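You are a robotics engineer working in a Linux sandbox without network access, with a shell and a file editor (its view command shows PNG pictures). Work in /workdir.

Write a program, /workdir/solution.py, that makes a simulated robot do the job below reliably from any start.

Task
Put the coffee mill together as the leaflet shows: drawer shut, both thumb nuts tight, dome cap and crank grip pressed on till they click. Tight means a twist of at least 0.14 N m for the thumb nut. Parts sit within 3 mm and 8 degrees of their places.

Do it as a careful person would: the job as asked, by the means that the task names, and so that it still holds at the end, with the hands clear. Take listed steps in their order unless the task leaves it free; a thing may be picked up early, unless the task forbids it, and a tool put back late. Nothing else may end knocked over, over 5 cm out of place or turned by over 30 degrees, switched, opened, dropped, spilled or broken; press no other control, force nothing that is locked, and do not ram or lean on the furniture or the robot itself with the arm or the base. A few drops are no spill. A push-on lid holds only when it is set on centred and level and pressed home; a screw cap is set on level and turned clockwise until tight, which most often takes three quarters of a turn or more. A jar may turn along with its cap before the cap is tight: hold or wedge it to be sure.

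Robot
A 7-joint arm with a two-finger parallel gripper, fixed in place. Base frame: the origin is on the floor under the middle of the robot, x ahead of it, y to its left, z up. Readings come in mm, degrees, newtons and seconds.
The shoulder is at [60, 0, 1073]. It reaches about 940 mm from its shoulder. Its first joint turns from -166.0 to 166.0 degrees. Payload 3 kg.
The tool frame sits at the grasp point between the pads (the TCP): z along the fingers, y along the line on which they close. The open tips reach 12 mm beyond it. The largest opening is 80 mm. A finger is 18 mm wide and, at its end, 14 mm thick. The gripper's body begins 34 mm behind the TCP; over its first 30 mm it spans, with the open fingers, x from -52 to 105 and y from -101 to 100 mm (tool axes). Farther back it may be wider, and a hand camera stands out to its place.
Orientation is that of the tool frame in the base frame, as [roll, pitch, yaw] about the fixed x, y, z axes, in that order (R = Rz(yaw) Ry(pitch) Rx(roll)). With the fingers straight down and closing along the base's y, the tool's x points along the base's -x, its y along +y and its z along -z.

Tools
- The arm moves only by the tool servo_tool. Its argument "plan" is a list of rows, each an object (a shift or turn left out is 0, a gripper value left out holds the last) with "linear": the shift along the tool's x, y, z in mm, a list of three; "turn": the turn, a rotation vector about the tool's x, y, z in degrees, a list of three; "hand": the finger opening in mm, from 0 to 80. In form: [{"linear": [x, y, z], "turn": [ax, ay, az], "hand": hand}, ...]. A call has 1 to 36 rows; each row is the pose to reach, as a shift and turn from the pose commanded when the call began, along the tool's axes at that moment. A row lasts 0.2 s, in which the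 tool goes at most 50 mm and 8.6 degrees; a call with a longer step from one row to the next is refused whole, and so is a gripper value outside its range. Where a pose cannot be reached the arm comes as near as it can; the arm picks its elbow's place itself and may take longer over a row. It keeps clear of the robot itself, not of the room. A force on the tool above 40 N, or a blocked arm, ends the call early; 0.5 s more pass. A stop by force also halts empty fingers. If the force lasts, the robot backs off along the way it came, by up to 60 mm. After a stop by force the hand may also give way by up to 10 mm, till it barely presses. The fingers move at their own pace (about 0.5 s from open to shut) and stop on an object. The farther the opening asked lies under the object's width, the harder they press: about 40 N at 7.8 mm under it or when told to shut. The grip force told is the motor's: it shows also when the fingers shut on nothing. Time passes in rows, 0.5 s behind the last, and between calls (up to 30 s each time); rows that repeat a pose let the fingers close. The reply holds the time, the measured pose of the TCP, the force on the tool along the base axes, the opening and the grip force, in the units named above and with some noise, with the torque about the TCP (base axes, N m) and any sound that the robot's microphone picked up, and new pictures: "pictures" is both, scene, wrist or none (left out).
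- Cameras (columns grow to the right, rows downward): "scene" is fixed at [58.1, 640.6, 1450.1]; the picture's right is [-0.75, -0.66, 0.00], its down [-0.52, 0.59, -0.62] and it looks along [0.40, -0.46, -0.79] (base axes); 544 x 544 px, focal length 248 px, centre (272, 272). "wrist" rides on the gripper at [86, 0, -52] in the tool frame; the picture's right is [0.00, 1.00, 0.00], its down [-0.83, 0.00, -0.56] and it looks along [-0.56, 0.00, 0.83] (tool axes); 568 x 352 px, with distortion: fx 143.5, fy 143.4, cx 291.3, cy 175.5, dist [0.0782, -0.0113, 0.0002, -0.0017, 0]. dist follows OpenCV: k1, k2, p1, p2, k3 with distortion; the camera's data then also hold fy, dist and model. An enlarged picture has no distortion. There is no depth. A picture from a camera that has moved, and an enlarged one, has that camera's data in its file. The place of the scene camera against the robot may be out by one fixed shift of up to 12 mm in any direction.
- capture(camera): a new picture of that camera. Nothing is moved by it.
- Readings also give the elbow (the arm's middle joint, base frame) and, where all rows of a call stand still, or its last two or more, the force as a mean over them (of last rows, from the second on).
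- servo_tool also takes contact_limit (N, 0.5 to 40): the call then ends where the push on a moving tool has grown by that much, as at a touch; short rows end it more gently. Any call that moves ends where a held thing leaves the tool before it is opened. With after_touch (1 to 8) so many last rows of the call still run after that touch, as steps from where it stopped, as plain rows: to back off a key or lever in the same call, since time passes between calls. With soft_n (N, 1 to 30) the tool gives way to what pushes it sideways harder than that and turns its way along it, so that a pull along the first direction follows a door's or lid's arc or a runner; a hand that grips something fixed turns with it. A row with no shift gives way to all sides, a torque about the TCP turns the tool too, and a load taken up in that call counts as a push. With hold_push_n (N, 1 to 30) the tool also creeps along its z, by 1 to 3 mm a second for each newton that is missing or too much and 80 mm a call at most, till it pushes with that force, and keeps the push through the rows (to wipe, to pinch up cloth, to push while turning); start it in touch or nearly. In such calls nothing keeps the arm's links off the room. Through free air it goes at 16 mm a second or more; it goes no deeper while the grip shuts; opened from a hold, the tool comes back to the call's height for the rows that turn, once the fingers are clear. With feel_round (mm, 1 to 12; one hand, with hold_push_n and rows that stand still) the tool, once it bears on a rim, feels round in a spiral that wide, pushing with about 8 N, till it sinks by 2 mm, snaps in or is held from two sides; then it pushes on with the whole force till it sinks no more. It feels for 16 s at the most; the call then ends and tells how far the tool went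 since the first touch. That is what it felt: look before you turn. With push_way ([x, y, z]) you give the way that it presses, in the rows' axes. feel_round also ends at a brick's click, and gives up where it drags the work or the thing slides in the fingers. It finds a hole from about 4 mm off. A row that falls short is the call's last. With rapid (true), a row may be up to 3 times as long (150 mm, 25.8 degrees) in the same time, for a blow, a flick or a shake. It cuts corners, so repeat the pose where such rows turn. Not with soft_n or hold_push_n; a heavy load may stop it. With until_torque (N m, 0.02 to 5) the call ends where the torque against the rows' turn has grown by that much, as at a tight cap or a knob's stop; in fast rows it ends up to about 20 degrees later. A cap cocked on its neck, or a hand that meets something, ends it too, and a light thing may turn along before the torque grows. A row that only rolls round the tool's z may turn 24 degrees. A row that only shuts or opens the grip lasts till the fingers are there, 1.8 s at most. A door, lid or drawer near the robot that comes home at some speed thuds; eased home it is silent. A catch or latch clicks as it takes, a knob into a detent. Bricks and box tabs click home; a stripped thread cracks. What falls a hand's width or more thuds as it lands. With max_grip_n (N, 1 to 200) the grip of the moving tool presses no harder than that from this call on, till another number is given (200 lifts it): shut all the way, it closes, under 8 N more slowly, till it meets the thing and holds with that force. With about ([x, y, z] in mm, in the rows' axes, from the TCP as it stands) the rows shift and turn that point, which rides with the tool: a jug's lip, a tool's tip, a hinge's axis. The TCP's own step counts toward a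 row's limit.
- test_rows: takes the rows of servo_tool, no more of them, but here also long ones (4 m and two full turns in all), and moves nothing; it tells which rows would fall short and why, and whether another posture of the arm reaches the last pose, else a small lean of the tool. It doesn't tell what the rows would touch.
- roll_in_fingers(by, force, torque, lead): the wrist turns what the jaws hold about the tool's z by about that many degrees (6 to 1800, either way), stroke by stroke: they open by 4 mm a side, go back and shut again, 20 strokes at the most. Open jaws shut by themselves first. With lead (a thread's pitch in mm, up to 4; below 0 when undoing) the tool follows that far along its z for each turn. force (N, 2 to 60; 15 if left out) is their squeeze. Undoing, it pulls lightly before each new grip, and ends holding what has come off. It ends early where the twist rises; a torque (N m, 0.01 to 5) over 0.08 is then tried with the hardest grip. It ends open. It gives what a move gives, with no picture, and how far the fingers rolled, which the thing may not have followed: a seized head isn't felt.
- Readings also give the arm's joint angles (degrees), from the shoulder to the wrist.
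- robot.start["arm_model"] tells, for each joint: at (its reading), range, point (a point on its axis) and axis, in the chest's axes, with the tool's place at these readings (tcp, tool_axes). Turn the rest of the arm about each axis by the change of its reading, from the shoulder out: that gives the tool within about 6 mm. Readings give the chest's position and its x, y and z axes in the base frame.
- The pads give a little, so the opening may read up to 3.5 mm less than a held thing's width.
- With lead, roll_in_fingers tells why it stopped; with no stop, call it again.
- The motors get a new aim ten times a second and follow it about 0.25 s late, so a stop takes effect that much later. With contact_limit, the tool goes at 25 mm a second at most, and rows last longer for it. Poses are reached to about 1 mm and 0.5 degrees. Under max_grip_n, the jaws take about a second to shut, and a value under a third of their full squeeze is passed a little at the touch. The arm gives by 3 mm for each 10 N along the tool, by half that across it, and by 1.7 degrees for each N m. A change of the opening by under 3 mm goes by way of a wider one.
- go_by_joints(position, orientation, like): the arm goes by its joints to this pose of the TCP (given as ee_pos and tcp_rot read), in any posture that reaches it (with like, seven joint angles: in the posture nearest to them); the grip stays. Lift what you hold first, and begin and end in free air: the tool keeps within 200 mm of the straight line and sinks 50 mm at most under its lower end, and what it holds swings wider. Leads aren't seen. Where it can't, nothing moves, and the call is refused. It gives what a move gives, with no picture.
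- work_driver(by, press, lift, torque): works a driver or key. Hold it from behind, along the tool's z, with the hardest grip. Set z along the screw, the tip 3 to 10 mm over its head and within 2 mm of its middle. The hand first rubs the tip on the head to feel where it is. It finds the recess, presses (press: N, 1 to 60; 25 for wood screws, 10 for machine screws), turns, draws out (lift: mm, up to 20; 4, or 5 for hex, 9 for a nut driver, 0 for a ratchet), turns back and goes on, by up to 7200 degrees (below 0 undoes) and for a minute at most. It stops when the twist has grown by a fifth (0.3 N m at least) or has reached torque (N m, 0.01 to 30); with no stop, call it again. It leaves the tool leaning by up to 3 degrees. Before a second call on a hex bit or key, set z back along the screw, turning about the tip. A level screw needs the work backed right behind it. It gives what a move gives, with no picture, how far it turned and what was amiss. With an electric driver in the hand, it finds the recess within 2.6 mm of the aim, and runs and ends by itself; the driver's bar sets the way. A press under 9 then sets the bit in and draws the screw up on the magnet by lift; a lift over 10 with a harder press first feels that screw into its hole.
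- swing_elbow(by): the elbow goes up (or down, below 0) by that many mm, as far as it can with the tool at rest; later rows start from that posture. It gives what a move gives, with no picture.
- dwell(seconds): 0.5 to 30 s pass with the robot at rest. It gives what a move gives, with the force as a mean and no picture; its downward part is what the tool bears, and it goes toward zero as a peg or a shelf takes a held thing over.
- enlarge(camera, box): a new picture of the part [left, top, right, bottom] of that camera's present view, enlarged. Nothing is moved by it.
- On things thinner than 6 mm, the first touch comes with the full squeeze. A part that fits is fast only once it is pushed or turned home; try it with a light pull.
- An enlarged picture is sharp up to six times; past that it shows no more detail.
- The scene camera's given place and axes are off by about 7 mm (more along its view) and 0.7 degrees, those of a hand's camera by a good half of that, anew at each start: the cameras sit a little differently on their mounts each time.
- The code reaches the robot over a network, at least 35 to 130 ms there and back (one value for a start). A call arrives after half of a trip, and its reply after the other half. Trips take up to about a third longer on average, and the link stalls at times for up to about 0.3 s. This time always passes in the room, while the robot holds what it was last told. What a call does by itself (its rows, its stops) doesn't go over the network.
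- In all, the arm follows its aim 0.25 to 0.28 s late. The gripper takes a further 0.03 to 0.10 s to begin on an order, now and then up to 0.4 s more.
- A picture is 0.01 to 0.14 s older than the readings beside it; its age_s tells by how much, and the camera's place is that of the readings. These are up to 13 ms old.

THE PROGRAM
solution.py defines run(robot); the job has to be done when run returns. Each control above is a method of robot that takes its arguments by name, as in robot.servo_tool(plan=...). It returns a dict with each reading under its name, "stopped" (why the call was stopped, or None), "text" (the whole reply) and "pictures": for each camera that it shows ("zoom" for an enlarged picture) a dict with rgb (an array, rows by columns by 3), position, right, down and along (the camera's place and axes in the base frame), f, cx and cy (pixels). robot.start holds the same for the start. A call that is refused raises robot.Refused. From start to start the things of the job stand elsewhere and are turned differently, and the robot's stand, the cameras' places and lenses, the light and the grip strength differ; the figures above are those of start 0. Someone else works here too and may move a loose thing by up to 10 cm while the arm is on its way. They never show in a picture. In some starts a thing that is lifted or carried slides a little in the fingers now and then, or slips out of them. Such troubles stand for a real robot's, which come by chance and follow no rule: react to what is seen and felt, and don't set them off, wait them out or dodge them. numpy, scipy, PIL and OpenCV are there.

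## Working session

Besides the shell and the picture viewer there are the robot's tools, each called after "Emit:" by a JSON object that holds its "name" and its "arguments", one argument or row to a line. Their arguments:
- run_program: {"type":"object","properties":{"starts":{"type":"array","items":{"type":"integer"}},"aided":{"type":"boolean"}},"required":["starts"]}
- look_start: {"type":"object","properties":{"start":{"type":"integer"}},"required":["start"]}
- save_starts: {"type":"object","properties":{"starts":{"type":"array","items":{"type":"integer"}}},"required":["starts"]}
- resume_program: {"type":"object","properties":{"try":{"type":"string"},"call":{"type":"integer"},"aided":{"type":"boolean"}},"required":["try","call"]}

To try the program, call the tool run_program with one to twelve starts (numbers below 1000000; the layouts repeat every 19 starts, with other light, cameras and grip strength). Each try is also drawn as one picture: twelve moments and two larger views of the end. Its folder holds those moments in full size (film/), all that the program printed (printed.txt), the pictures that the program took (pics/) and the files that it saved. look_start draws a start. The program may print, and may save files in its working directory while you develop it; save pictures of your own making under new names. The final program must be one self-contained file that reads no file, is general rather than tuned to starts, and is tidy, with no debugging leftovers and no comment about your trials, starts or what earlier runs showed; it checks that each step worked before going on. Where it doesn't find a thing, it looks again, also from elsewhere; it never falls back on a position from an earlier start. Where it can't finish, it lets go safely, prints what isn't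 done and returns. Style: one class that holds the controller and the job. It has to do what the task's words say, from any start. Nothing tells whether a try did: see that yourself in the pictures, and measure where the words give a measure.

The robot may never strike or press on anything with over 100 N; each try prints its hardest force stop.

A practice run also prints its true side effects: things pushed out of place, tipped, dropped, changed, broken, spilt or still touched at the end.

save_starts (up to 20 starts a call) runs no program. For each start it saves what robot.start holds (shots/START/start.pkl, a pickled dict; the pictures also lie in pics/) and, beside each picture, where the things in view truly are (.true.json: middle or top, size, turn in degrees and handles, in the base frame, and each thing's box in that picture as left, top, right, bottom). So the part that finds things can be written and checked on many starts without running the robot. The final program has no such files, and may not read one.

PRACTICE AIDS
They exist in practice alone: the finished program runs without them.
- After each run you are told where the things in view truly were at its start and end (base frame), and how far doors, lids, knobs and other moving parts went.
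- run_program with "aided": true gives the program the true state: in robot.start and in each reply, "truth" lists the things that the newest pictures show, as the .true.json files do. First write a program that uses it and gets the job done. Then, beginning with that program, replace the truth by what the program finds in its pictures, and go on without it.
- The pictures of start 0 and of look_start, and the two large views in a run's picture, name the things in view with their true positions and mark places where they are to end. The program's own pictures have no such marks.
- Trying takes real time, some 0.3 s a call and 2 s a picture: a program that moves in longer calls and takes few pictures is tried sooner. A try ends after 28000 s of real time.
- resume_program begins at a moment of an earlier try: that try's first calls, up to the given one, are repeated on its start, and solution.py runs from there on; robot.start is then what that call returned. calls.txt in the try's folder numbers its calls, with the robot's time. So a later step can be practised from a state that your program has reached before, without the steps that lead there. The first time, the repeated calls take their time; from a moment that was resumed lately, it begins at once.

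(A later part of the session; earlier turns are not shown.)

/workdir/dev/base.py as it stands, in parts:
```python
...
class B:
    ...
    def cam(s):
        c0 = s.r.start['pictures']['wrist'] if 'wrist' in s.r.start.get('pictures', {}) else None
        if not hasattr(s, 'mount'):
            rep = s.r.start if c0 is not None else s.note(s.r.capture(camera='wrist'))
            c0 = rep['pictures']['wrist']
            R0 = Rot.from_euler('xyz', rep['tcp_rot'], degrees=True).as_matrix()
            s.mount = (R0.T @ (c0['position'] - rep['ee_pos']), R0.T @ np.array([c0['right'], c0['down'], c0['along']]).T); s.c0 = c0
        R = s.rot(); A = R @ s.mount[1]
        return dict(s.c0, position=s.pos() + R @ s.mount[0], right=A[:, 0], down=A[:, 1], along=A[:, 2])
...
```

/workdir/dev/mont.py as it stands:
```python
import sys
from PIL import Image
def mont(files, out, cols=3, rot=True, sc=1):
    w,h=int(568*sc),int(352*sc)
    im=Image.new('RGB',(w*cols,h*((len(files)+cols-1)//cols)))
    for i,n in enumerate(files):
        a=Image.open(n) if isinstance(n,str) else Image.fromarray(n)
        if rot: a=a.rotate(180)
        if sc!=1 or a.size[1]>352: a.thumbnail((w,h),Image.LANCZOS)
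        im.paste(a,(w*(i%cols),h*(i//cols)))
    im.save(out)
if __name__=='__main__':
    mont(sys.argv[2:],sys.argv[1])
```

Emit:
{"name": "run_program", "arguments": {
  "starts": [8,11],
  "aided": true
}}

```text
start 8: the program ran to its end; ended at 214 s after 244 calls; force stops 0; side effects: none; picture: runs/007_start8/film.png
truly, at the start (base frame, mm): coffee mill case middle [446.0, 292.0, 787.0], turned 129.0 degrees; burr ring middle [340.0, 665.0, 750.0], turned -85.0 degrees; mill spindle middle [478.0, 552.0, 807.0], turned -44.0 degrees; bean hopper middle [632.0, 180.0, 769.0], turned -22.0 degrees; spindle sleeve middle [237.0, 502.0, 746.0], turned -74.0 degrees; setting wheel middle [140.0, 594.0, 744.0], turned 68.0 degrees; mill crank middle [583.0, 344.0, 750.0], turned -53.0 degrees; mill drawer middle [275.0, 385.0, 758.0], turned 49.0 degrees; thumb nut middle [501.0, 136.0, 749.0], turned -126.0 degrees; thumb nut middle [408.0, 153.0, 749.0], turned 93.0 degrees; dome cap middle [497.0, 592.0, 748.0], turned 160.0 degrees; crank grip middle [308.0, 459.0, 759.0], turned -122.0 degrees; leaflet middle [712.0, 394.0, 888.0], turned -45.0 degrees
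truly, at the end (base frame, mm): coffee mill case middle [446.0, 292.0, 787.0], turned 129.0 degrees; burr ring middle [340.0, 665.0, 750.0], turned -85.0 degrees; mill spindle middle [478.0, 552.0, 807.0], turned -44.0 degrees; bean hopper middle [632.0, 180.0, 769.0], turned -22.0 degrees; spindle sleeve middle [237.0, 502.0, 746.0], turned -74.0 degrees; setting wheel middle [140.0, 594.0, 744.0], turned 68.0 degrees; mill crank middle [583.0, 344.0, 750.0], turned -53.0 degrees; mill drawer middle [275.0, 385.0, 758.0], turned 49.0 degrees; thumb nut middle [501.0, 136.0, 749.0], turned -126.0 degrees; thumb nut middle [408.0, 153.0, 749.0], turned 93.0 degrees; crank grip middle [308.0, 459.0, 759.0], turned -122.0 degrees; leaflet middle [712.0, 394.0, 888.0], turned -45.0 degrees
truly, parts that move: light switch rocker turns from -7 (shut) to 7 (open) degrees: 7 at the start, 7 to 7 on the way, 7 at the end

start 11: the program ran to its end; ended at 216 s after 251 calls; force stops 0; side effects: none; picture: runs/007_start11/film.png
truly, at the start (base frame, mm): coffee mill case middle [437.0, 341.0, 787.0], turned -77.0 degrees; burr ring middle [466.0, 568.0, 750.0], turned 100.0 degrees; mill spindle middle [403.0, 509.0, 807.0], turned -45.0 degrees; bean hopper middle [623.0, 276.0, 769.0], turned -42.0 degrees; spindle sleeve middle [271.0, 414.0, 746.0], turned -128.0 degrees; setting wheel middle [379.0, 673.0, 744.0], turned -86.0 degrees; mill crank middle [557.0, 125.0, 750.0], turned 18.0 degrees; mill drawer middle [150.0, 567.0, 758.0], turned -17.0 degrees; thumb nut middle [525.0, 27.0, 749.0], turned -56.0 degrees; thumb nut middle [637.0, 76.0, 749.0], turned -5.0 degrees; dome cap middle [334.0, 535.0, 762.0], turned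 -60.0 degrees; crank grip middle [262.0, 353.0, 759.0], turned -89.0 degrees; leaflet middle [714.0, 391.0, 888.0], turned -43.0 degrees
truly, at the end (base frame, mm): coffee mill case middle [437.0, 341.0, 787.0], turned -77.0 degrees; burr ring middle [466.0, 568.0, 750.0], turned 100.0 degrees; mill spindle middle [403.0, 509.0, 807.0], turned -45.0 degrees; bean hopper middle [623.0, 276.0, 769.0], turned -42.0 degrees; spindle sleeve middle [271.0, 414.0, 746.0], turned -128.0 degrees; setting wheel middle [379.0, 673.0, 744.0], turned -86.0 degrees; mill crank middle [557.0, 125.0, 750.0], turned 18.0 degrees; mill drawer middle [150.0, 567.0, 758.0], turned -17.0 degrees; thumb nut middle [525.0, 27.0, 749.0], turned -56.0 degrees; thumb nut middle [637.0, 76.0, 749.0], turned -5.0 degrees; dome cap middle [334.0, 535.0, 762.0], turned -60.0 degrees; crank grip middle [262.0, 353.0, 759.0], turned -89.0 degrees; leaflet middle [714.0, 391.0, 888.0], turned -43.0 degrees; light switch rocker middle [838.0, 343.0, 1193.0], turned to 7.0 degrees (shut -7.0, open 7.0)
truly, parts that move: light switch rocker turns from -7 (shut) to 7 (open) degrees: 7 at the start, 7 to 7 on the way, 7 at the end
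```

```bash
cd /workdir; python3 - <<'E'
import pickle,numpy as np,sys,glob
sys.path.insert(0,'dev')
from mont import mont
L={}
for f in sorted(glob.glob('runs/*/views.pkl')):
    s=int(f.split('start')[1].split('/')[0]); D=L[s]=pickle.load(open(f,'rb'))['log']
    if s in (8,11): print(f,[(i,e['name'][:9]) for i,e in enumerate(D) if i==0 or D[i-1]['name']!=e['name']],len(D))
E
```

```text
runs/007_start11/views.pkl [(0, 'fingers'), (5, 'coffee mi'), (37, 'mill spin'), (46, 'bean hopp'), (58, 'spindle s'), (66, 'thumb nut')] 82
runs/007_start8/views.pkl [(0, 'fingers'), (5, 'coffee mi'), (37, 'mill spin'), (40, 'bean hopp'), (56, 'spindle s'), (64, 'thumb nut')] 79
```

```bash
mkdir -p /workdir/src; cd /workdir; cat > src/a_geometry.py <<'E'
# ---------------------------------------------------------------- rigid motions

UP = np.array([0.0, 0.0, 1.0])


def pose(position=(0, 0, 0), turn=(0, 0, 0)):
    """4 x 4 pose from a position and a rotation vector in degrees."""
    result = np.eye(4)
    result[:3, :3] = Rotation.from_rotvec(np.array(turn, float), degrees=True).as_matrix()
    result[:3, 3] = position
    return result


def inverse(frame):
    return np.linalg.inv(frame)


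def apply(frame, points):
    return np.asarray(points, float) @ frame[:3, :3].T + frame[:3, 3]


def moved(frame, shift=(0, 0, 0), turn=(0, 0, 0)):
    """The frame shifted, and turned about its own origin, both along its parent's axes."""
    result = pose(turn=turn) @ frame
    result[:3, 3] = frame[:3, 3] + shift
    return result


def turn_between(start, end):
    """Rotation vector in degrees, along the parent's axes, that takes one frame to the other."""
    return Rotation.from_matrix(end[:3, :3] @ start[:3, :3].T).as_rotvec(degrees=True)


def turn_onto(source, target):
    """Smallest rotation vector in degrees that takes one unit vector to the other."""
    axis = np.cross(source, target)
    return unit(axis) * np.degrees(np.arctan2(norm(axis), source @ target))


def unit(vectors):
    return vectors / np.maximum(norm(vectors, axis=-1, keepdims=True), 1e-9)


def wrap(angle):
    return (angle + 180) % 360 - 180


def bearing(vector):
    return np.degrees(np.arctan2(vector[1], vector[0]))


def tilt(frame):
    return np.degrees(np.arccos(np.clip(frame[2, 2], -1, 1)))


def lattice(*axes):
    return np.stack(np.meshgrid(*axes, indexing="ij"), -1).reshape(-1, len(axes)).astype(float)


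def steps(low, high, step):
    """Middles of equal intervals, about a step long, between two values."""
    count = max(1, round(abs(high - low) / step))
    return low + (np.arange(count) + 0.5) * (high - low) / count


# ---------------------------------------------------------------- shapes

def lathe(profile, colour, at=(0, 0, 0), turn=(0, 0, 0), cut=False):
    """Solid of revolution; the (radius, height) corners run counter-clockwise round its section."""
    corners = np.array(profile, float)
    low = corners[:, 1].min() - 1
    section = np.zeros((int((np.ptp(corners[:, 1]) + 2) * 10), int(corners[:, 0].max() * 10) + 10), np.uint8)
    cv2.fillPoly(section, [np.rint((corners - [0, low]) * 10).astype(np.int32)], 1)
    depth = (ndimage.distance_transform_edt(section) - ndimage.distance_transform_edt(1 - section)) / 10
    along = unit(np.roll(corners, -1, 0) - corners)
    return Record(corners=corners, normals=along[:, ::-1] * [1, -1], depth=depth, low=low,
                  frame=pose(at, turn), colour=colour, cut=cut, half=None)


def box(x, y, z, colour, cut=False):
    spans = np.array([x, y, z], float)
    return Record(half=np.ptp(spans, axis=1) / 2, frame=pose(spans.mean(1)), colour=colour, cut=cut)


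def depth_in_solid(solid, points):
    local = (points - solid.frame[:3, 3]) @ solid.frame[:3, :3]
    if solid.half is not None:
        return (solid.half - np.abs(local)).min(-1)
    rows = np.clip((local[..., 2] - solid.low) * 10 + 0.5, 0, solid.depth.shape[0] - 1)
    columns = np.minimum(np.hypot(local[..., 0], local[..., 1]) * 10 + 0.5, solid.depth.shape[1] - 1)
    return solid.depth[rows.astype(int), columns.astype(int)]


def depth_in(solids, points):
    """How deep the points lie in the material; below zero outside it."""
    depth = np.max([depth_in_solid(solid, points) for solid in solids if not solid.cut], 0)
    for solid in solids:
        if solid.cut:
            depth = np.minimum(depth, -depth_in_solid(solid, points))
    return depth


def revolve(radius, height, angles):
    radius, height, angles = np.broadcast_arrays(radius, height, angles)
    return np.stack([radius * np.cos(angles), radius * np.sin(angles), height], -1)


def solid_creases(solid, step):
    """Rows of point, tangent and both face normals along a solid's creases, in its own frame."""
    if solid.half is None:
        for index, (radius, height) in enumerate(solid.corners):
            if radius > 0:
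                angles = steps(0, 2 * np.pi, min(step / radius, 0.5))
                yield (revolve(radius, height, angles), revolve(1.0, 0.0, angles + np.pi / 2),
                       revolve(*solid.normals[index - 1], angles), revolve(*solid.normals[index], angles))
        return
    for axis, first, second in product(range(3), (-1, 1), (-1, 1)):
        along, one, other = np.roll(np.eye(3), -axis, 0) * [[1], [first], [second]]
        run = steps(-solid.half[axis], solid.half[axis], step)[:, None]
        yield np.broadcast_arrays((one + other) * solid.half + run * along, along, one, other)


def solid_skin(solid, step):
    """Rows of point and normal on a solid's faces, in its own frame."""
    if solid.half is None:
        for start, end, normal in zip(solid.corners, np.roll(solid.corners, -1, 0), solid.normals):
            for share in steps(0, 1, step / norm(end - start)):
                radius, height = start + share * (end - start)
                if radius > 0:
                    angles = steps(0, 2 * np.pi, min(step / radius, 1.0))
                    yield revolve(radius, height, angles), revolve(*normal, angles)
        return
    for axis, side in product(range(3), (-1, 1)):
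        spans = [[side * half] if k == axis else steps(-half, half, step) for k, half in enumerate(solid.half)]
        yield np.broadcast_arrays(lattice(*spans), side * np.eye(3)[axis])


def solid_limbs(solid, eye, step):
    """Rows of point and tangent where a round solid's faces turn away from the eye."""
    eye = apply(inverse(solid.frame), eye)
    for start, end, normal in zip(solid.corners, np.roll(solid.corners, -1, 0), solid.normals):
        if normal[0] > 0.05:
            radius, height = (start + steps(0, 1, step / norm(end - start))[:, None] * (end - start)).T
            cosine = (radius - normal[1] / normal[0] * (eye[2] - height)) / max(np.hypot(*eye[:2]), 1e-6)
            real = np.abs(cosine) < 1
            for side in (-1, 1):
                angles = np.arctan2(eye[1], eye[0]) + side * np.arccos(cosine[real])
                yield revolve(radius[real], height[real], angles), revolve(*unit(end - start), angles)


def gather(solid, pieces):
    """Joins rows of a point and its directions, and carries them into the part's frame."""
    rows = np.concatenate([np.stack(piece, 1) for piece in pieces]) @ solid.frame[:3, :3].T
    rows[:, 0] += solid.frame[:3, 3]
    return rows


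def shape(step, *solids):
    """A part made of solids and cuts, with points every step along its creases and on its faces."""
    creases, skin, colours = [], [], []
    for solid in solids:
        rows = gather(solid, solid_creases(solid, step))
        corner = unit(rows[:, 2] + rows[:, 3])
        across = np.cross(rows[:, 1], corner)
        filled = sum(depth_in(solids, rows[:, 0] + 0.5 * way) > 0 for way in (corner, -corner, across, -across))
        smooth = (rows[:, 2] * rows[:, 3]).sum(1) > 0.8
        creases.append(rows[(filled % 2 == 1) | smooth])
        rows = gather(solid, solid_skin(solid, 2 * step)) * [[1], [-1 if solid.cut else 1]]
        rows = rows[(depth_in(solids, rows[:, 0] + 0.4 * rows[:, 1]) < 0)
                    & (depth_in(solids, rows[:, 0] - 0.4 * rows[:, 1]) > 0)]
        skin.append(rows)
        colours += [solid.colour] * len(rows)
    skin = np.concatenate(skin)
    low, high = skin[:, 0].min(0), skin[:, 0].max(0)
    middle = (low + high) / 2
    return Record(solids=solids, step=step, creases=np.concatenate(creases), skin=skin, colours=np.array(colours),
                  low=low, high=high, middle=middle, radius=norm(skin[:, 0] - middle, axis=1).max())


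def hidden(body, points, eye):
    """Which points the body hides from the eye; all are given in the body's frame."""
    rays = unit(eye - points)
    with np.errstate(divide="ignore", invalid="ignore"):
        bounds = np.stack([(body.low - points) / rays, (body.high - points) / rays])
    enter = np.maximum(np.nanmax(bounds.min(0), 1), 0.5)
    leave = np.minimum(np.nanmin(bounds.max(0), 1), norm(eye - points, axis=1))
    result = leave > enter
    if result.any():
        length = (leave - enter)[result, None]
        run = enter[result, None] + length * steps(0, 1, 1.5 / length.max())
        samples = points[result, None] + run[..., None] * rays[result, None]
        result[result] = (depth_in(body.solids, samples) > 0.2).any(1)
    return result


def outline(body, eye):
    """Rows of point and tangent along the edges that the body shows to an eye in its frame."""
    rows = body.creases
    facing = np.einsum("nkj,nj->nk", rows[:, 2:], eye - rows[:, 0]) > 0
    sharp = (rows[:, 2] * rows[:, 3]).sum(1) <= 0.8
    found = [rows[sharp | (facing[:, 0] != facing[:, 1]), :2]]
    found += [gather(solid, solid_limbs(solid, eye, body.step))
              for solid in body.solids if solid.half is None and not solid.cut]
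    rows = np.concatenate(found)
    return rows[~hidden(body, rows[:, 0], eye)]


E
cat > src/0_head.py <<'E'
"""Puts the coffee mill together. Lengths are in mm, angles in degrees, forces in newtons."""

from itertools import product
from types import SimpleNamespace as Record

import cv2
import numpy as np
from numpy.linalg import norm
from scipy import ndimage
from scipy.spatial.transform import Rotation


E
cat > dev/meas.py <<'E'
import pickle,glob,sys
exec(open('/workdir/src/0_head.py').read()); exec(open('/workdir/src/a_geometry.py').read())
sys.path.insert(0,'/workdir/dev')
from mont import mont
np.set_printoptions(precision=2,suppress=True,linewidth=200)
NAMES={'coffee mill case':'case','burr ring':'ring','mill spindle':'spindle','bean hopper':'hopper','spindle sleeve':'sleeve','setting wheel':'wheel','mill crank':'crank','mill drawer':'drawer','thumb nut':'nut','dome cap':'cap','crank grip':'grip','parts block':'block','fingers':'fingers'}
def mkview(p):
    T=np.eye(4); T[:3,:3]=Rotation.from_matrix(np.array([p['right'],p['down'],p['along']]).T).as_matrix(); T[:3,3]=p['position']
    return Record(rgb=p['rgb'],img=p['rgb'].astype(np.float32),given=T,frame=T.copy(),f=p['f'],c=np.array([p['cx'],p['cy']]))
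def project(v,P):
    L=(P-v.frame[:3,3])@v.frame[:3,:3]
    return L[...,:2]/L[...,2:]*v.f+v.c-0.5
def sample(img,uv):
    uv=uv.astype(np.float32); return cv2.remap(img,uv[...,0],uv[...,1],cv2.INTER_LINEAR,borderMode=cv2.BORDER_REPLICATE)
def edges(v,body,T,reach):
    rows=outline(body,apply(inverse(T),v.frame[:3,3])); P=apply(T,rows[:,0]); t=rows[:,1]@T[:3,:3].T
    uv=project(v,P); d=project(v,P+t*.1)-uv; ok=(uv>4).all(1)&(uv<[563,346]).all(1)
    P,uv,d=P[ok],uv[ok],unit(d[ok]); n=d[:,::-1]*[1,-1]
    if len(P)<3: return None
    L=(P-v.frame[:3,3])@v.frame[:3,:3]; scale=v.f/np.median(L[:,2]); K=int(reach*scale)+4
    s=np.arange(-K,K+1)
    prof=np.stack([sample(v.img,uv[:,None]+s[None,:,None]*n[:,None]+k*d[:,None]) for k in (-2,-1,0,1,2)])
    g=norm(ndimage.gaussian_filter1d(prof.mean(0),0.9,axis=1,order=1),axis=-1)
    gt=norm(ndimage.gaussian_filter1d(prof[3:].mean(0)-prof[:2].mean(0),0.9,axis=1),axis=-1)/3
    a,b,c=g[:,:-2],g[:,1:-1],g[:,2:]
    peak=(b>a)&(b>=c)&(b>2*gt[:,1:-1])&(b>1.5)
    off=s[1:-1]+np.where(peak,(a-c)/np.minimum(2*(a-2*b+c),-1e-6),0)
    w=peak*b**2/(b**2+6**2)
    G=np.c_[n,-(n*L[:,:2]).sum(1)/L[:,2]]*(v.f/L[:,2:]); Gw=G@v.frame[:3,:3].T
    return Record(off=off,w=w,scale=scale,J=np.c_[Gw,np.radians(np.cross(P-T[:3,3],Gw))],M=-np.c_[G,np.radians(np.cross(L,G))],uv=uv,n=n,P=P,local=rows[ok,0],L=L)
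def joint(objs,corr,sched,msig=(8,8,8,1,1,1),intr=False):
    """objs: body,T,views,sigma"""
    k=len(objs); X=np.zeros(3)
    for sg in sched:
        E=[]
        for i,o in enumerate(objs):
            for v in o.views:
                v.frame=v.given@corr; e=edges(v,o.body,o.T,2.5*sg)
                if e is None: continue
                e.A=np.zeros((len(e.J),6*k+9)); e.A[:,6*i:6*i+6]=e.J; e.A[:,-9:-3]=e.M
                e.A[:,-3]=(e.n*(e.uv-v.c)).sum(1)/100; e.A[:,-2:]=e.n
                e.v=v; e.i=i; E.append(e)
        x=np.zeros(6*k+9); pr=1/np.r_[np.concatenate([o.sigma for o in objs]),msig,[1 if intr else 1e-6]*3]**2
        for it in range(6):
            H=np.diag(pr); b=np.zeros(len(x))
            for e in E:
                s=max(sg*e.scale,0.7); d=e.off-(e.A@x)[:,None]; W=e.w*np.exp(-.5*(d/s)**2); j=W.argmax(1); r=np.arange(len(j))
                w=W[r,j]/s**2; H+=e.A.T@(e.A*w[:,None]); b+=e.A.T@(w*e.off[r,j]); e.res=d[r,j]; e.wt=W[r,j]
            x=np.linalg.solve(H,b)
        for i,o in enumerate(objs): o.T=moved(o.T,x[6*i:6*i+3],x[6*i+3:6*i+6])
        corr=corr@pose(x[-9:-6],x[-6:-3])
        for v in {id(v):v for o in objs for v in o.views}.values(): v.f*=1+x[-3]/100; v.c=v.c+x[-2:]
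        X+=x[-3:]
    if intr: print('intr',X)
    return corr,E
def draw(v,items,sc=1):
    im=cv2.resize(v.rgb,None,fx=sc,fy=sc,interpolation=cv2.INTER_CUBIC)
    for body,T in items:
        rows=outline(body,apply(inverse(T),v.frame[:3,3]))
        for u in (project(v,apply(T,rows[:,0]))+.5)*sc-.5:
            if 0<=u[0]<im.shape[1]-1 and 0<=u[1]<im.shape[0]-1: cv2.circle(im,(int(u[0]*16),int(u[1]*16)),8,(255,0,255),-1,cv2.LINE_8,4)
    return im
def load(s):
    D=pickle.load(open(glob.glob(f'/workdir/runs/*_start{s}/views.pkl')[0],'rb')); objs=[]
    for t in D['truth']:
        if t['name'] not in NAMES: continue
        o=Record(kind=NAMES[t['name']],T=pose(t['centre'][:2]+[t['foot_top_z'][0]],[0,0,t['yaw']]),views=[],truth=t)
        for e in D['log']:
            if e['name']==t['name']:
                v=mkview(e['pic']); v.rep=e['rep']
                if o.kind!='nut' or norm(project(v,np.array(t['centre']))-[284,176])<100: o.views.append(v)
        objs.append(o)
    fing=[mkview(e['pic']) for e in D['log'][:5]]
    for v,e in zip(fing,D['log']): v.rep=e['rep']
    return objs,fing
E
cat > dev/m1.py <<'E'
from meas import *
S=dict(sleeve=shape(1,lathe([(4.5,0),(9,0),(9,11.5),(8.5,12),(5.5,12),(4.5,11)],'w')),
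nut=shape(1,lathe([(3.2,0),(7,0),(7,5),(10.3,5),(10.3,17.5),(9.8,18),(4.2,18),(3.2,17)],'w')),
hopper=shape(2,box((-58,58),(-58,58),(0,3),'w'),lathe([(0,3),(20,3),(27,25),(27,48),(0,48)],'w')))
out={}
for s in (4,17,8,11):
    objs,fing=load(s)
    use=[o for o in objs if o.kind in ('sleeve','nut')]
    for o in use: o.body=S[o.kind]; o.sigma=np.array([1e-3]*6)
    # coarse: colour centroid
    A=[];y=[]
    for o in use:
        for v in o.views:
            if o.kind!='nut': continue
            X=apply(o.T,[0,0,10.5]); u=project(v,X); m=(v.img[...,0]>1.5*v.img[...,2]); m=ndimage.binary_fill_holes(m); lab,n=ndimage.label(m)
            cs=[np.array(ndimage.center_of_mass(lab==i))[::-1] for i in range(1,n+1) if (lab==i).sum()>1500]
            c=min(cs,key=lambda c:norm(c-u)); L=apply(inverse(v.frame),X)
            for n in np.eye(2):
                G=np.r_[n,-n@L[:2]/L[2]]*v.f/L[2]; A.append(-np.r_[G,np.radians(np.cross(L,G))]); y.append(n@(c-u))
    A=np.array(A); x=np.linalg.solve(A.T@A+np.diag([.1]*3+[30]*3),A.T@y); corr=pose(x[:3],x[3:])
    for o in use: o.sigma=np.array([3,3,3,1e-3,1e-3,1e-3])
    corr,E=joint(use,corr,[1,.6,.4,.3,.2,.2])
    print(s,x,corr[:3,3],turn_between(np.eye(4),corr))
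    for o in use: print('  ',o.kind,o.T[:3,3],o.truth['centre'])
    sh=[]
    for e in E:
        a=e.n*np.sqrt(e.wt)[:,None]; sh.append(np.linalg.lstsq(a,e.res*np.sqrt(e.wt),rcond=None)[0]/e.scale)
    print('   per-view shift rms mm',np.std(sh,0),'score',np.mean([e.wt.mean() for e in E]))
    out[s]=corr
pickle.dump(out,open('/tmp/corr.pkl','wb'))
E
cd dev; time python3 m1.py
```

```text
4 [ 1.53 -3.4   3.47 -0.44  0.12 -0.43] [ 1.16 -1.58  2.56] [-0.08  0.26 -0.36]
   sleeve [341.99 348.07 740.24] [342.0, 349.0, 746.0]
   nut [595.   257.39 740.38] [595.0, 258.0, 749.0]
   nut [608.59  92.58 740.27] [609.0, 93.0, 749.0]
   per-view shift rms mm [0.05 0.05] score 0.5602151530360142
17 [-2.   -1.55  3.95 -0.37 -0.05 -0.08] [-1.65  0.68  2.51] [ 0.07 -0.16 -0.  ]
   sleeve [486.29 332.39 740.73] [486.0, 333.0, 746.0]
   nut [571.66 251.65 740.66] [572.0, 252.0, 749.0]
   nut [451.97 290.45 740.73] [452.0, 291.0, 749.0]
   per-view shift rms mm [0.05 0.04] score 0.57367458581639
8 [ 1.31  1.42  5.54 -0.02  0.1  -0.27] [-0.52  2.58  5.64] [ 0.04  0.57 -0.16]
   sleeve [236.54 502.11 740.3 ] [237.0, 502.0, 746.0]
   nut [500.43 135.46 740.38] [501.0, 136.0, 749.0]
   nut [407.66 152.91 740.57] [408.0, 153.0, 749.0]
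   per-view shift rms mm [0.04 0.05] score 0.52236829084057
11 [-4.73 -5.35 -3.98  0.13 -0.11 -0.01] [-3.48 -1.93 -4.02] [ 0.6  -0.37 -0.16]
   sleeve [270.86 414.05 740.94] [271.0, 414.0, 746.0]
   nut [524.77  26.87 740.83] [525.0, 27.0, 749.0]
   nut [636.09  76.41 740.92] [637.0, 76.0, 749.0]
   per-view shift rms mm [0.06 0.06] score 0.5156394234537082
real	0m6.391s
user	0m4.619s
sys	0m0.995s
```

```bash
cd /workdir; cat > src/b_shapes.py <<'E'
SHAPES = dict(
    sleeve=shape(1,lathe([(4.5,0),(9,0),(9,11.5),(8.5,12),(5.5,12),(4.5,11)],'w')),
    nut=shape(1,lathe([(3.2,0),(7,0),(7,5),(10.3,5),(10.3,17.5),(9.8,18),(4.2,18),(3.2,17)],'w')),
    ring=shape(1.5,lathe([(13,0),(19,0),(19,20),(18,21),(15,21),(13,19)],'w')),
    wheel=shape(1.5,lathe([(4.3,0),(16.5,0),(16.5,9),(5.3,9),(4.3,8)],'w')),
    cap=shape(1,lathe([(0,0),(9.5,0),(9.5,10),(8.3,10.5),(7.5,13.5),(4,16.5),(0,17)],'w')),
    grip=shape(1,lathe([(0,0),(9,0),(9,16),(13,26),(13.3,33),(10,38),(0,39)],'w')),
    spindle=shape(1.5,lathe([(0,9),(12,9),(12,13),(5,30),(4,30),(4,123),(3,124),(0,124)],'w')),
    hopper=shape(2,box((-58,58),(-58,58),(0,3),'w'),lathe([(0,3),(20,3),(27,25),(27,48),(0,48)],'w'),lathe([(4.3,48),(9,48),(9,58),(4.3,58)],'w')),
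    case=shape(3,box((-68,68),(-68,68),(0,10),'w'),box((-60,60),(-60,60),(9,78),'w'),lathe([(0,65),(19.5,65),(19.5,78),(0,78)],'w',cut=True)),
    drawer=shape(2,box((-26,26),(-30,56),(0,32),'w'),box((-28.5,28.5),(-38,-30),(0,36),'w'),box((-22,22),(-30,52),(4,32),'w',cut=True)),
    crank=shape(1,box((-37,37),(-6,6),(0,6),'w'),lathe([(4.3,0),(10,0),(10,14),(4.3,14)],'w',at=(-37.5,0,0)),lathe([(0,0),(10,0),(10,6),(4,6),(4,20),(0,20)],'w',at=(37.5,0,0))),
)
E
cat > dev/m2.py <<'E'
from meas import *
exec(open('/workdir/src/b_shapes.py').read())
C=pickle.load(open('/tmp/corr.pkl','rb')); ALL=[]; FING=[]
for s in (4,17,8,11):
    objs,fing=load(s); objs=[o for o in objs if len(o.views)>2 and o.kind in SHAPES]
    for o in objs:
        o.body=SHAPES[o.kind]; o.sigma=np.array([3,3,1e-3,1e-3,1e-3,2 if o.kind in('case','hopper','drawer','crank') else 1e-3]); o.s=s
        o.T[:3,3]+={4:(-.2,-.6,.3),17:(0,-.5,.7),8:(-.4,-.2,.4),11:(-.4,0,.9)}[s]
        off=o.body.middle*[1,1,0] if o.kind in('crank','drawer') else np.zeros(3)
        if norm(off)>15: o.T=o.T@pose(-off)
        T0=o.T
        _,E=joint([o],C[s],[1,.6,.4,.3,.2],msig=[1e-5]*6); ALL.append(o)
        print(s,o.kind,len(o.views),o.T[:3,3]-T0[:3,3],turn_between(T0,o.T)[2].round(2),np.mean([e.wt.mean() for e in E]).round(2))
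    for v in fing: v.frame=v.given@C[s]; v.s=s
    FING+=fing
pickle.dump((ALL,FING),open('/tmp/all.pkl','wb'))
E
cat > dev/acc.py <<'E'
from meas import *
exec(open('/workdir/src/b_shapes.py').read())
ALL,FING=pickle.load(open('/tmp/all.pkl','rb'))
def resp(v,P,t):
    if not hasattr(v,'gx'):
        v.gx=ndimage.gaussian_filter(v.img,(.8,.8,0),order=(0,1,0)); v.gy=ndimage.gaussian_filter(v.img,(.8,.8,0),order=(1,0,0))
    uv=project(v,P); d=unit(project(v,P+t*.1)-uv); gx,gy=sample(v.gx,uv),sample(v.gy,uv)
    gn=norm(gx*d[...,1:]-gy*d[...,:1],axis=-1); gt=norm(gx*d[...,:1]+gy*d[...,1:],axis=-1)
    ok=(uv>0).all(-1)&(uv<[567,350]).all(-1)
    return np.sqrt(np.maximum(gn-3*gt,0))*ok
def frame(im,xr,yr,sc,title):
    im=(np.clip(im/np.percentile(im,99.9,axis=(0,1)),0,1)**1.6*255).astype(np.uint8)
    if im.ndim==2: im=np.dstack([im]*3)
    im=np.ascontiguousarray(im[::-1]); g=5 if sc<12 else 2
    ov=im.copy()
    for x in range(int(np.ceil(xr[0]/g))*g,int(xr[1]),g):
        u=int((x-xr[0])*sc); cv2.line(ov,(u,0),(u,9999),(70,70,255)); cv2.putText(im,str(x),(u+1,im.shape[0]-3),0,.36,(255,255,0))
    for y in range(int(np.ceil(yr[0]/g))*g,int(yr[1]),g):
        u=im.shape[0]-1-int((y-yr[0])*sc); cv2.line(ov,(0,u),(9999,u),(70,70,255)); cv2.putText(im,str(y),(1,u-1),0,.36,(255,255,0))
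    im=cv2.addWeighted(im,.7,ov,.3,0); cv2.putText(im,title,(25,14),0,.5,(255,255,255)); return im
def lat(kind,rr,zr,sc,at=np.eye(4)):
    r,z=np.meshgrid(np.arange(*rr,1/sc),np.arange(*zr,1/sc)); A=np.zeros(r.shape+(3,))
    for o in ALL:
        if o.kind!=kind: continue
        T=o.T@at
        for v in o.views:
            eye=apply(inverse(T),v.frame[:3,3]); ph=np.arctan2(eye[1],eye[0]); rho=np.hypot(*eye[:2])
            if v.f/norm(eye)<2.4: continue
            for a in ph+np.radians([0,40,-40,90,-90,140,-140,180]):
                A[...,1]+=resp(v,apply(T,revolve(r,z,a)),revolve(1.,0.,a+np.pi/2)@T[:3,:3].T)
            if rho>80:
                for sd in (-1,1):
                    P=apply(T,revolve(r,z,ph+sd*np.arccos(r/rho))); uv=project(v,P); A[...,0]+=np.sqrt(np.hypot(norm(sample(v.gx,uv),axis=-1),norm(sample(v.gy,uv),axis=-1)))
            del v.gx,v.gy
    A[...,2]=A[...,1]
    return frame(A,rr,zr,sc,kind)
def lin(kind,axis,runs,ar,br,sc,objs=None):
    a,b=np.meshgrid(np.arange(*ar,1/sc),np.arange(*br,1/sc)); A=np.zeros(a.shape); i,j=[k for k in range(3) if k!=axis]
    for o in objs or ALL:
        if o.kind!=kind: continue
        for v in o.views:
            for q in runs:
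                P=np.zeros(a.shape+(3,)); P[...,i]=a; P[...,j]=b; P[...,axis]=q; A+=resp(v,apply(o.T,P),o.T[:3,axis])
            del v.gx,v.gy
    return frame(A,ar,br,sc,f'{kind} {"xyz"[i]}{"xyz"[j]}')
def sheet(rows,out):
    R=[]
    for row in rows:
        h=max(i.shape[0] for i in row); R.append(np.hstack([np.pad(i,((0,h-i.shape[0]+4),(0,4),(0,0)),constant_values=60) for i in row]))
    w=max(r.shape[1] for r in R); cv2.imwrite(out,np.vstack([np.pad(r,((0,0),(0,w-r.shape[1]),(0,0))) for r in R])[...,::-1])
if __name__=='__main__':
    sheet([[lat('sleeve',(0,12),(-2,15),16),lat('nut',(0,13),(-2,21),16),lat('ring',(8,22),(-2,24),16),lat('wheel',(0,20),(-2,12),16),lat('cap',(0,12),(-2,20),16),lat('crank',(0,13),(-2,22),16,pose((-37.5,0,0))),lat('crank',(0,13),(-2,22),16,pose((37.5,0,0)))],
    [lat('grip',(0,16),(-2,42),14),lat('spindle',(0,15),(4,44),14),lat('spindle',(0,8),(110,128),16),lat('hopper',(0,34),(-2,61),10),lat('case',(0,24),(52,84),14),lat('case',(0,8),(74,98),16,pose((48,48,0))),lat('drawer',(0,12),(34,60),16,pose((0,0,18),(90,0,0)))]],'/tmp/a.png')
E
cd dev; time python3 m2.py; time python3 acc.py
```

```text
4 sleeve 6 [ 0.18 -0.33 -0.  ] 0.0 0.68
4 wheel 4 [ 0.12 -0.25 -0.  ] 0.0 0.45
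4 crank 6 [-0.65 -0.06  0.  ] 0.27 0.33
4 drawer 6 [ 0.04 -2.06  0.  ] -0.35 0.38
4 nut 6 [ 0.21 -0.01  0.  ] 0.0 0.49
4 nut 6 [-0.22  0.18 -0.  ] 0.0 0.49
4 grip 6 [-0.63 -0.15 -0.  ] -0.0 0.32
17 ring 6 [ 0.19 -0.05 -0.  ] 0.0 0.6
17 sleeve 6 [ 0.3 -0.1  0. ] 0.0 0.7
17 crank 6 [-0.06  0.26  0.  ] -0.45 0.41
17 drawer 6 [-3.26 -0.8  -0.  ] 0.32 0.4
17 nut 6 [-0.34  0.14 -0.  ] 0.0 0.52
17 nut 6 [-0.03 -0.05  0.  ] 0.0 0.5
17 cap 6 [-0.05  0.05 -0.  ] -0.0 0.42
17 grip 6 [ 0.44 -0.13 -0.  ] 0.0 0.32
8 case 32 [0.69 0.39 0.  ] -0.17 0.19
8 spindle 3 [-0.37 -0.36 -0.  ] -0.0 0.64
8 hopper 16 [-0.03 -0.45  0.01] 0.04 0.38
8 sleeve 8 [-0.07  0.3  -0.  ] 0.0 0.61
8 nut 8 [-0.17 -0.34  0.  ] -0.0 0.47
8 nut 7 [0.11 0.13 0.  ] 0.0 0.46
11 case 32 [-0.27  0.19  0.  ] -0.15 0.2
11 spindle 9 [-0.13  0.09  0.  ] -0.0 0.5
11 hopper 12 [0.46 0.04 0.  ] 0.05 0.34
11 sleeve 8 [0.27 0.06 0.  ] -0.0 0.57
11 nut 8 [ 0.16 -0.14 -0.  ] -0.0 0.47
11 nut 8 [-0.51  0.41  0.  ] -0.0 0.5
real	0m14.836s
user	0m10.881s
sys	0m3.784s
/workdir/dev/acc.py:12: RuntimeWarning: invalid value encountered in divide
  im=(np.clip(im/np.percentile(im,99.9,axis=(0,1)),0,1)**1.6*255).astype(np.uint8)
/workdir/dev/acc.py:12: RuntimeWarning: invalid value encountered in cast
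  im=(np.clip(im/np.percentile(im,99.9,axis=(0,1)),0,1)**1.6*255).astype(np.uint8)

real	1m32.762s
user	1m24.561s
sys	0m7.523s
```

View /tmp/a.png

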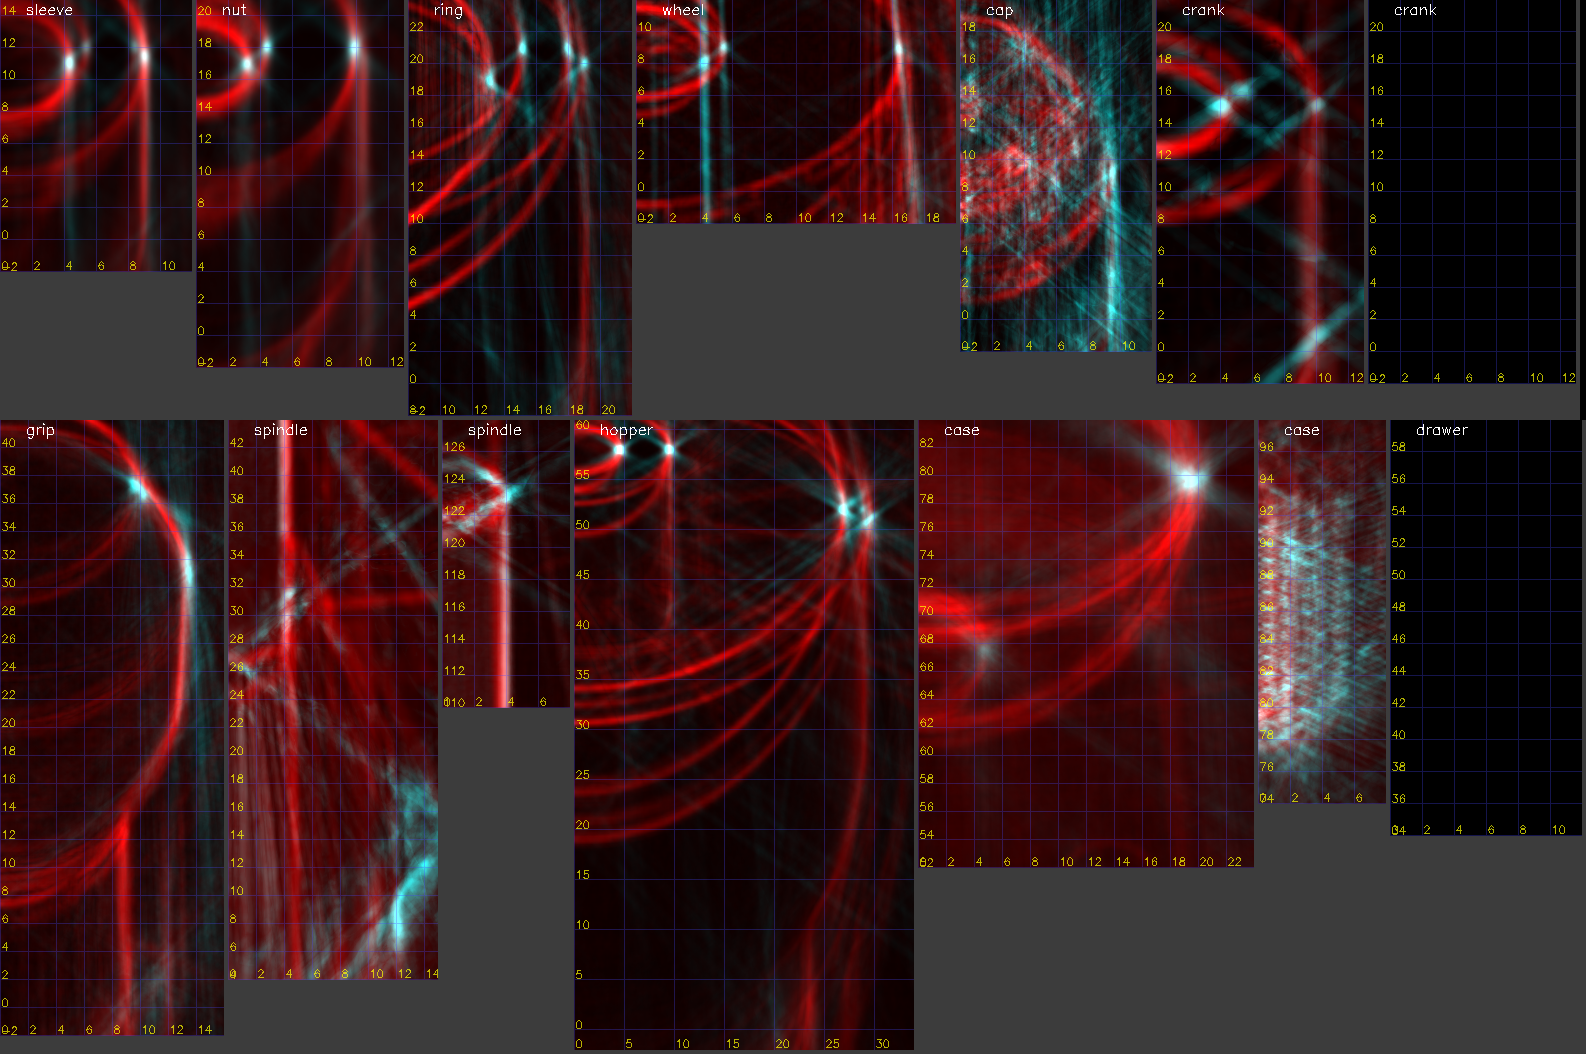

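```bash
cd /workdir; sed -i 's/(9,78)/(9,80)/; s/(0,65),(19.5,65),(19.5,78),(0,78)/(0,67),(19.4,67),(19.4,80),(0,80)/; s/(27,25),(27,48),(0,48)/(29,23),(29.5,51),(28.5,52),(27,52),(27,30),(0,30)/; s/(4.3,48),(9,48),(9,58),(4.3,58)/(4.5,44),(9.5,44),(9.5,58),(4.5,58)/; s/(10,14),(4.3,14)/(10,15.5),(9.3,16.3),(5.3,16.3),(4.2,15.3)/' src/b_shapes.py; cd dev; python3 m2.py | egrep 'case|hopper|crank|drawer'; cat > orth.py <<'E'
from acc import *
NOM=np.eye(4); a=np.arctan2(.5625,.8268); NOM[:3,:3]=np.array([[0,1,0],[-np.cos(a),0,-np.sin(a)],[-np.sin(a),0,np.cos(a)]]).T; NOM[:3,3]=[86.4,0,-52]
def orth(kind,axis,q,ar,br,sc,side=0,objs=None,best=None,gain=1):
    a,b=np.meshgrid(np.arange(*ar,1/sc),np.arange(*br,1/sc)); i,j=[k for k in range(3) if k!=axis]
    P=np.zeros(a.shape+(3,)); P[...,i]=a; P[...,j]=b; P[...,axis]=q; A=np.zeros(P.shape); W=np.zeros(a.shape)+1e-6
    L=[]
    for o in objs or ALL:
        if o.kind!=kind: continue
        for v in o.views:
            e=unit(apply(inverse(o.T),v.frame[:3,3])-P.mean((0,1)))
            if side and e[axis]*side<.35: continue
            uv=project(v,apply(o.T,P)); ok=(uv>0).all(-1)&(uv<[567,350]).all(-1); L.append((abs(e[axis])*ok.mean(),sample(v.img,uv),ok))
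    L.sort(key=lambda l:-l[0])
    for _,im,ok in L[:best]: A+=im*ok[...,None]; W+=ok
    im=np.ascontiguousarray(np.clip(A/W[...,None]*gain,0,255).astype(np.uint8)[::-1]); g=10 if sc<5 else 5; ov=im.copy()
    for x in range(int(np.ceil(ar[0]/g))*g,int(ar[1]),g):
        u=int((x-ar[0])*sc); cv2.line(ov,(u,0),(u,9999),(70,70,255)); cv2.putText(im,str(x),(u+1,im.shape[0]-3),0,.33,(255,255,0))
    for y in range(int(np.ceil(br[0]/g))*g,int(br[1]),g):
        u=im.shape[0]-1-int((y-br[0])*sc); cv2.line(ov,(0,u),(9999,u),(70,70,255)); cv2.putText(im,str(y),(1,u-1),0,.33,(255,255,0))
    return cv2.addWeighted(im,.75,ov,.25,0)
F=[Record(kind='f',T=v.given@inverse(NOM),views=[v]) for v in FING if v.rep['opening']<1]
if __name__=='__main__':
  sheet([[orth('case',2,80,(-70,70),(-70,70),3.3,gain=1.6),orth('case',1,-60,(-70,70),(-5,85),4.5,-1,best=2,gain=2),orth('hopper',2,3,(-62,62),(-62,62),3.6,best=8)],
  [orth('drawer',2,32,(-32,32),(-60,60),3.6,best=1),orth('drawer',0,26,(-60,60),(-4,40),5,1,best=1),orth('f',0,9,(-30,30),(-40,16),7,objs=F)],
  [orth('crank',2,6,(-52,52),(-14,14),7,best=3,gain=2),orth('crank',1,0,(-52,52),(-8,26),7,1,best=1,gain=2)]],'/tmp/a.png')
E
python3 orth.py
```

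```text
4 crank 6 [-0.7  0.1  0. ] 0.27 0.4
4 drawer 6 [ 0.04 -2.06  0.  ] -0.35 0.38
17 crank 6 [ 0.01  0.31 -0.  ] -0.38 0.43
17 drawer 6 [-3.26 -0.8  -0.  ] 0.32 0.4
8 case 32 [-0.61  0.31 -0.  ] -0.2 0.39
8 hopper 16 [-0.04 -0.45  0.01] 0.04 0.51
11 case 32 [-0.14 -0.45 -0.  ] -0.19 0.5
11 hopper 12 [ 0.19 -0.45  0.01] 0.08 0.44
```

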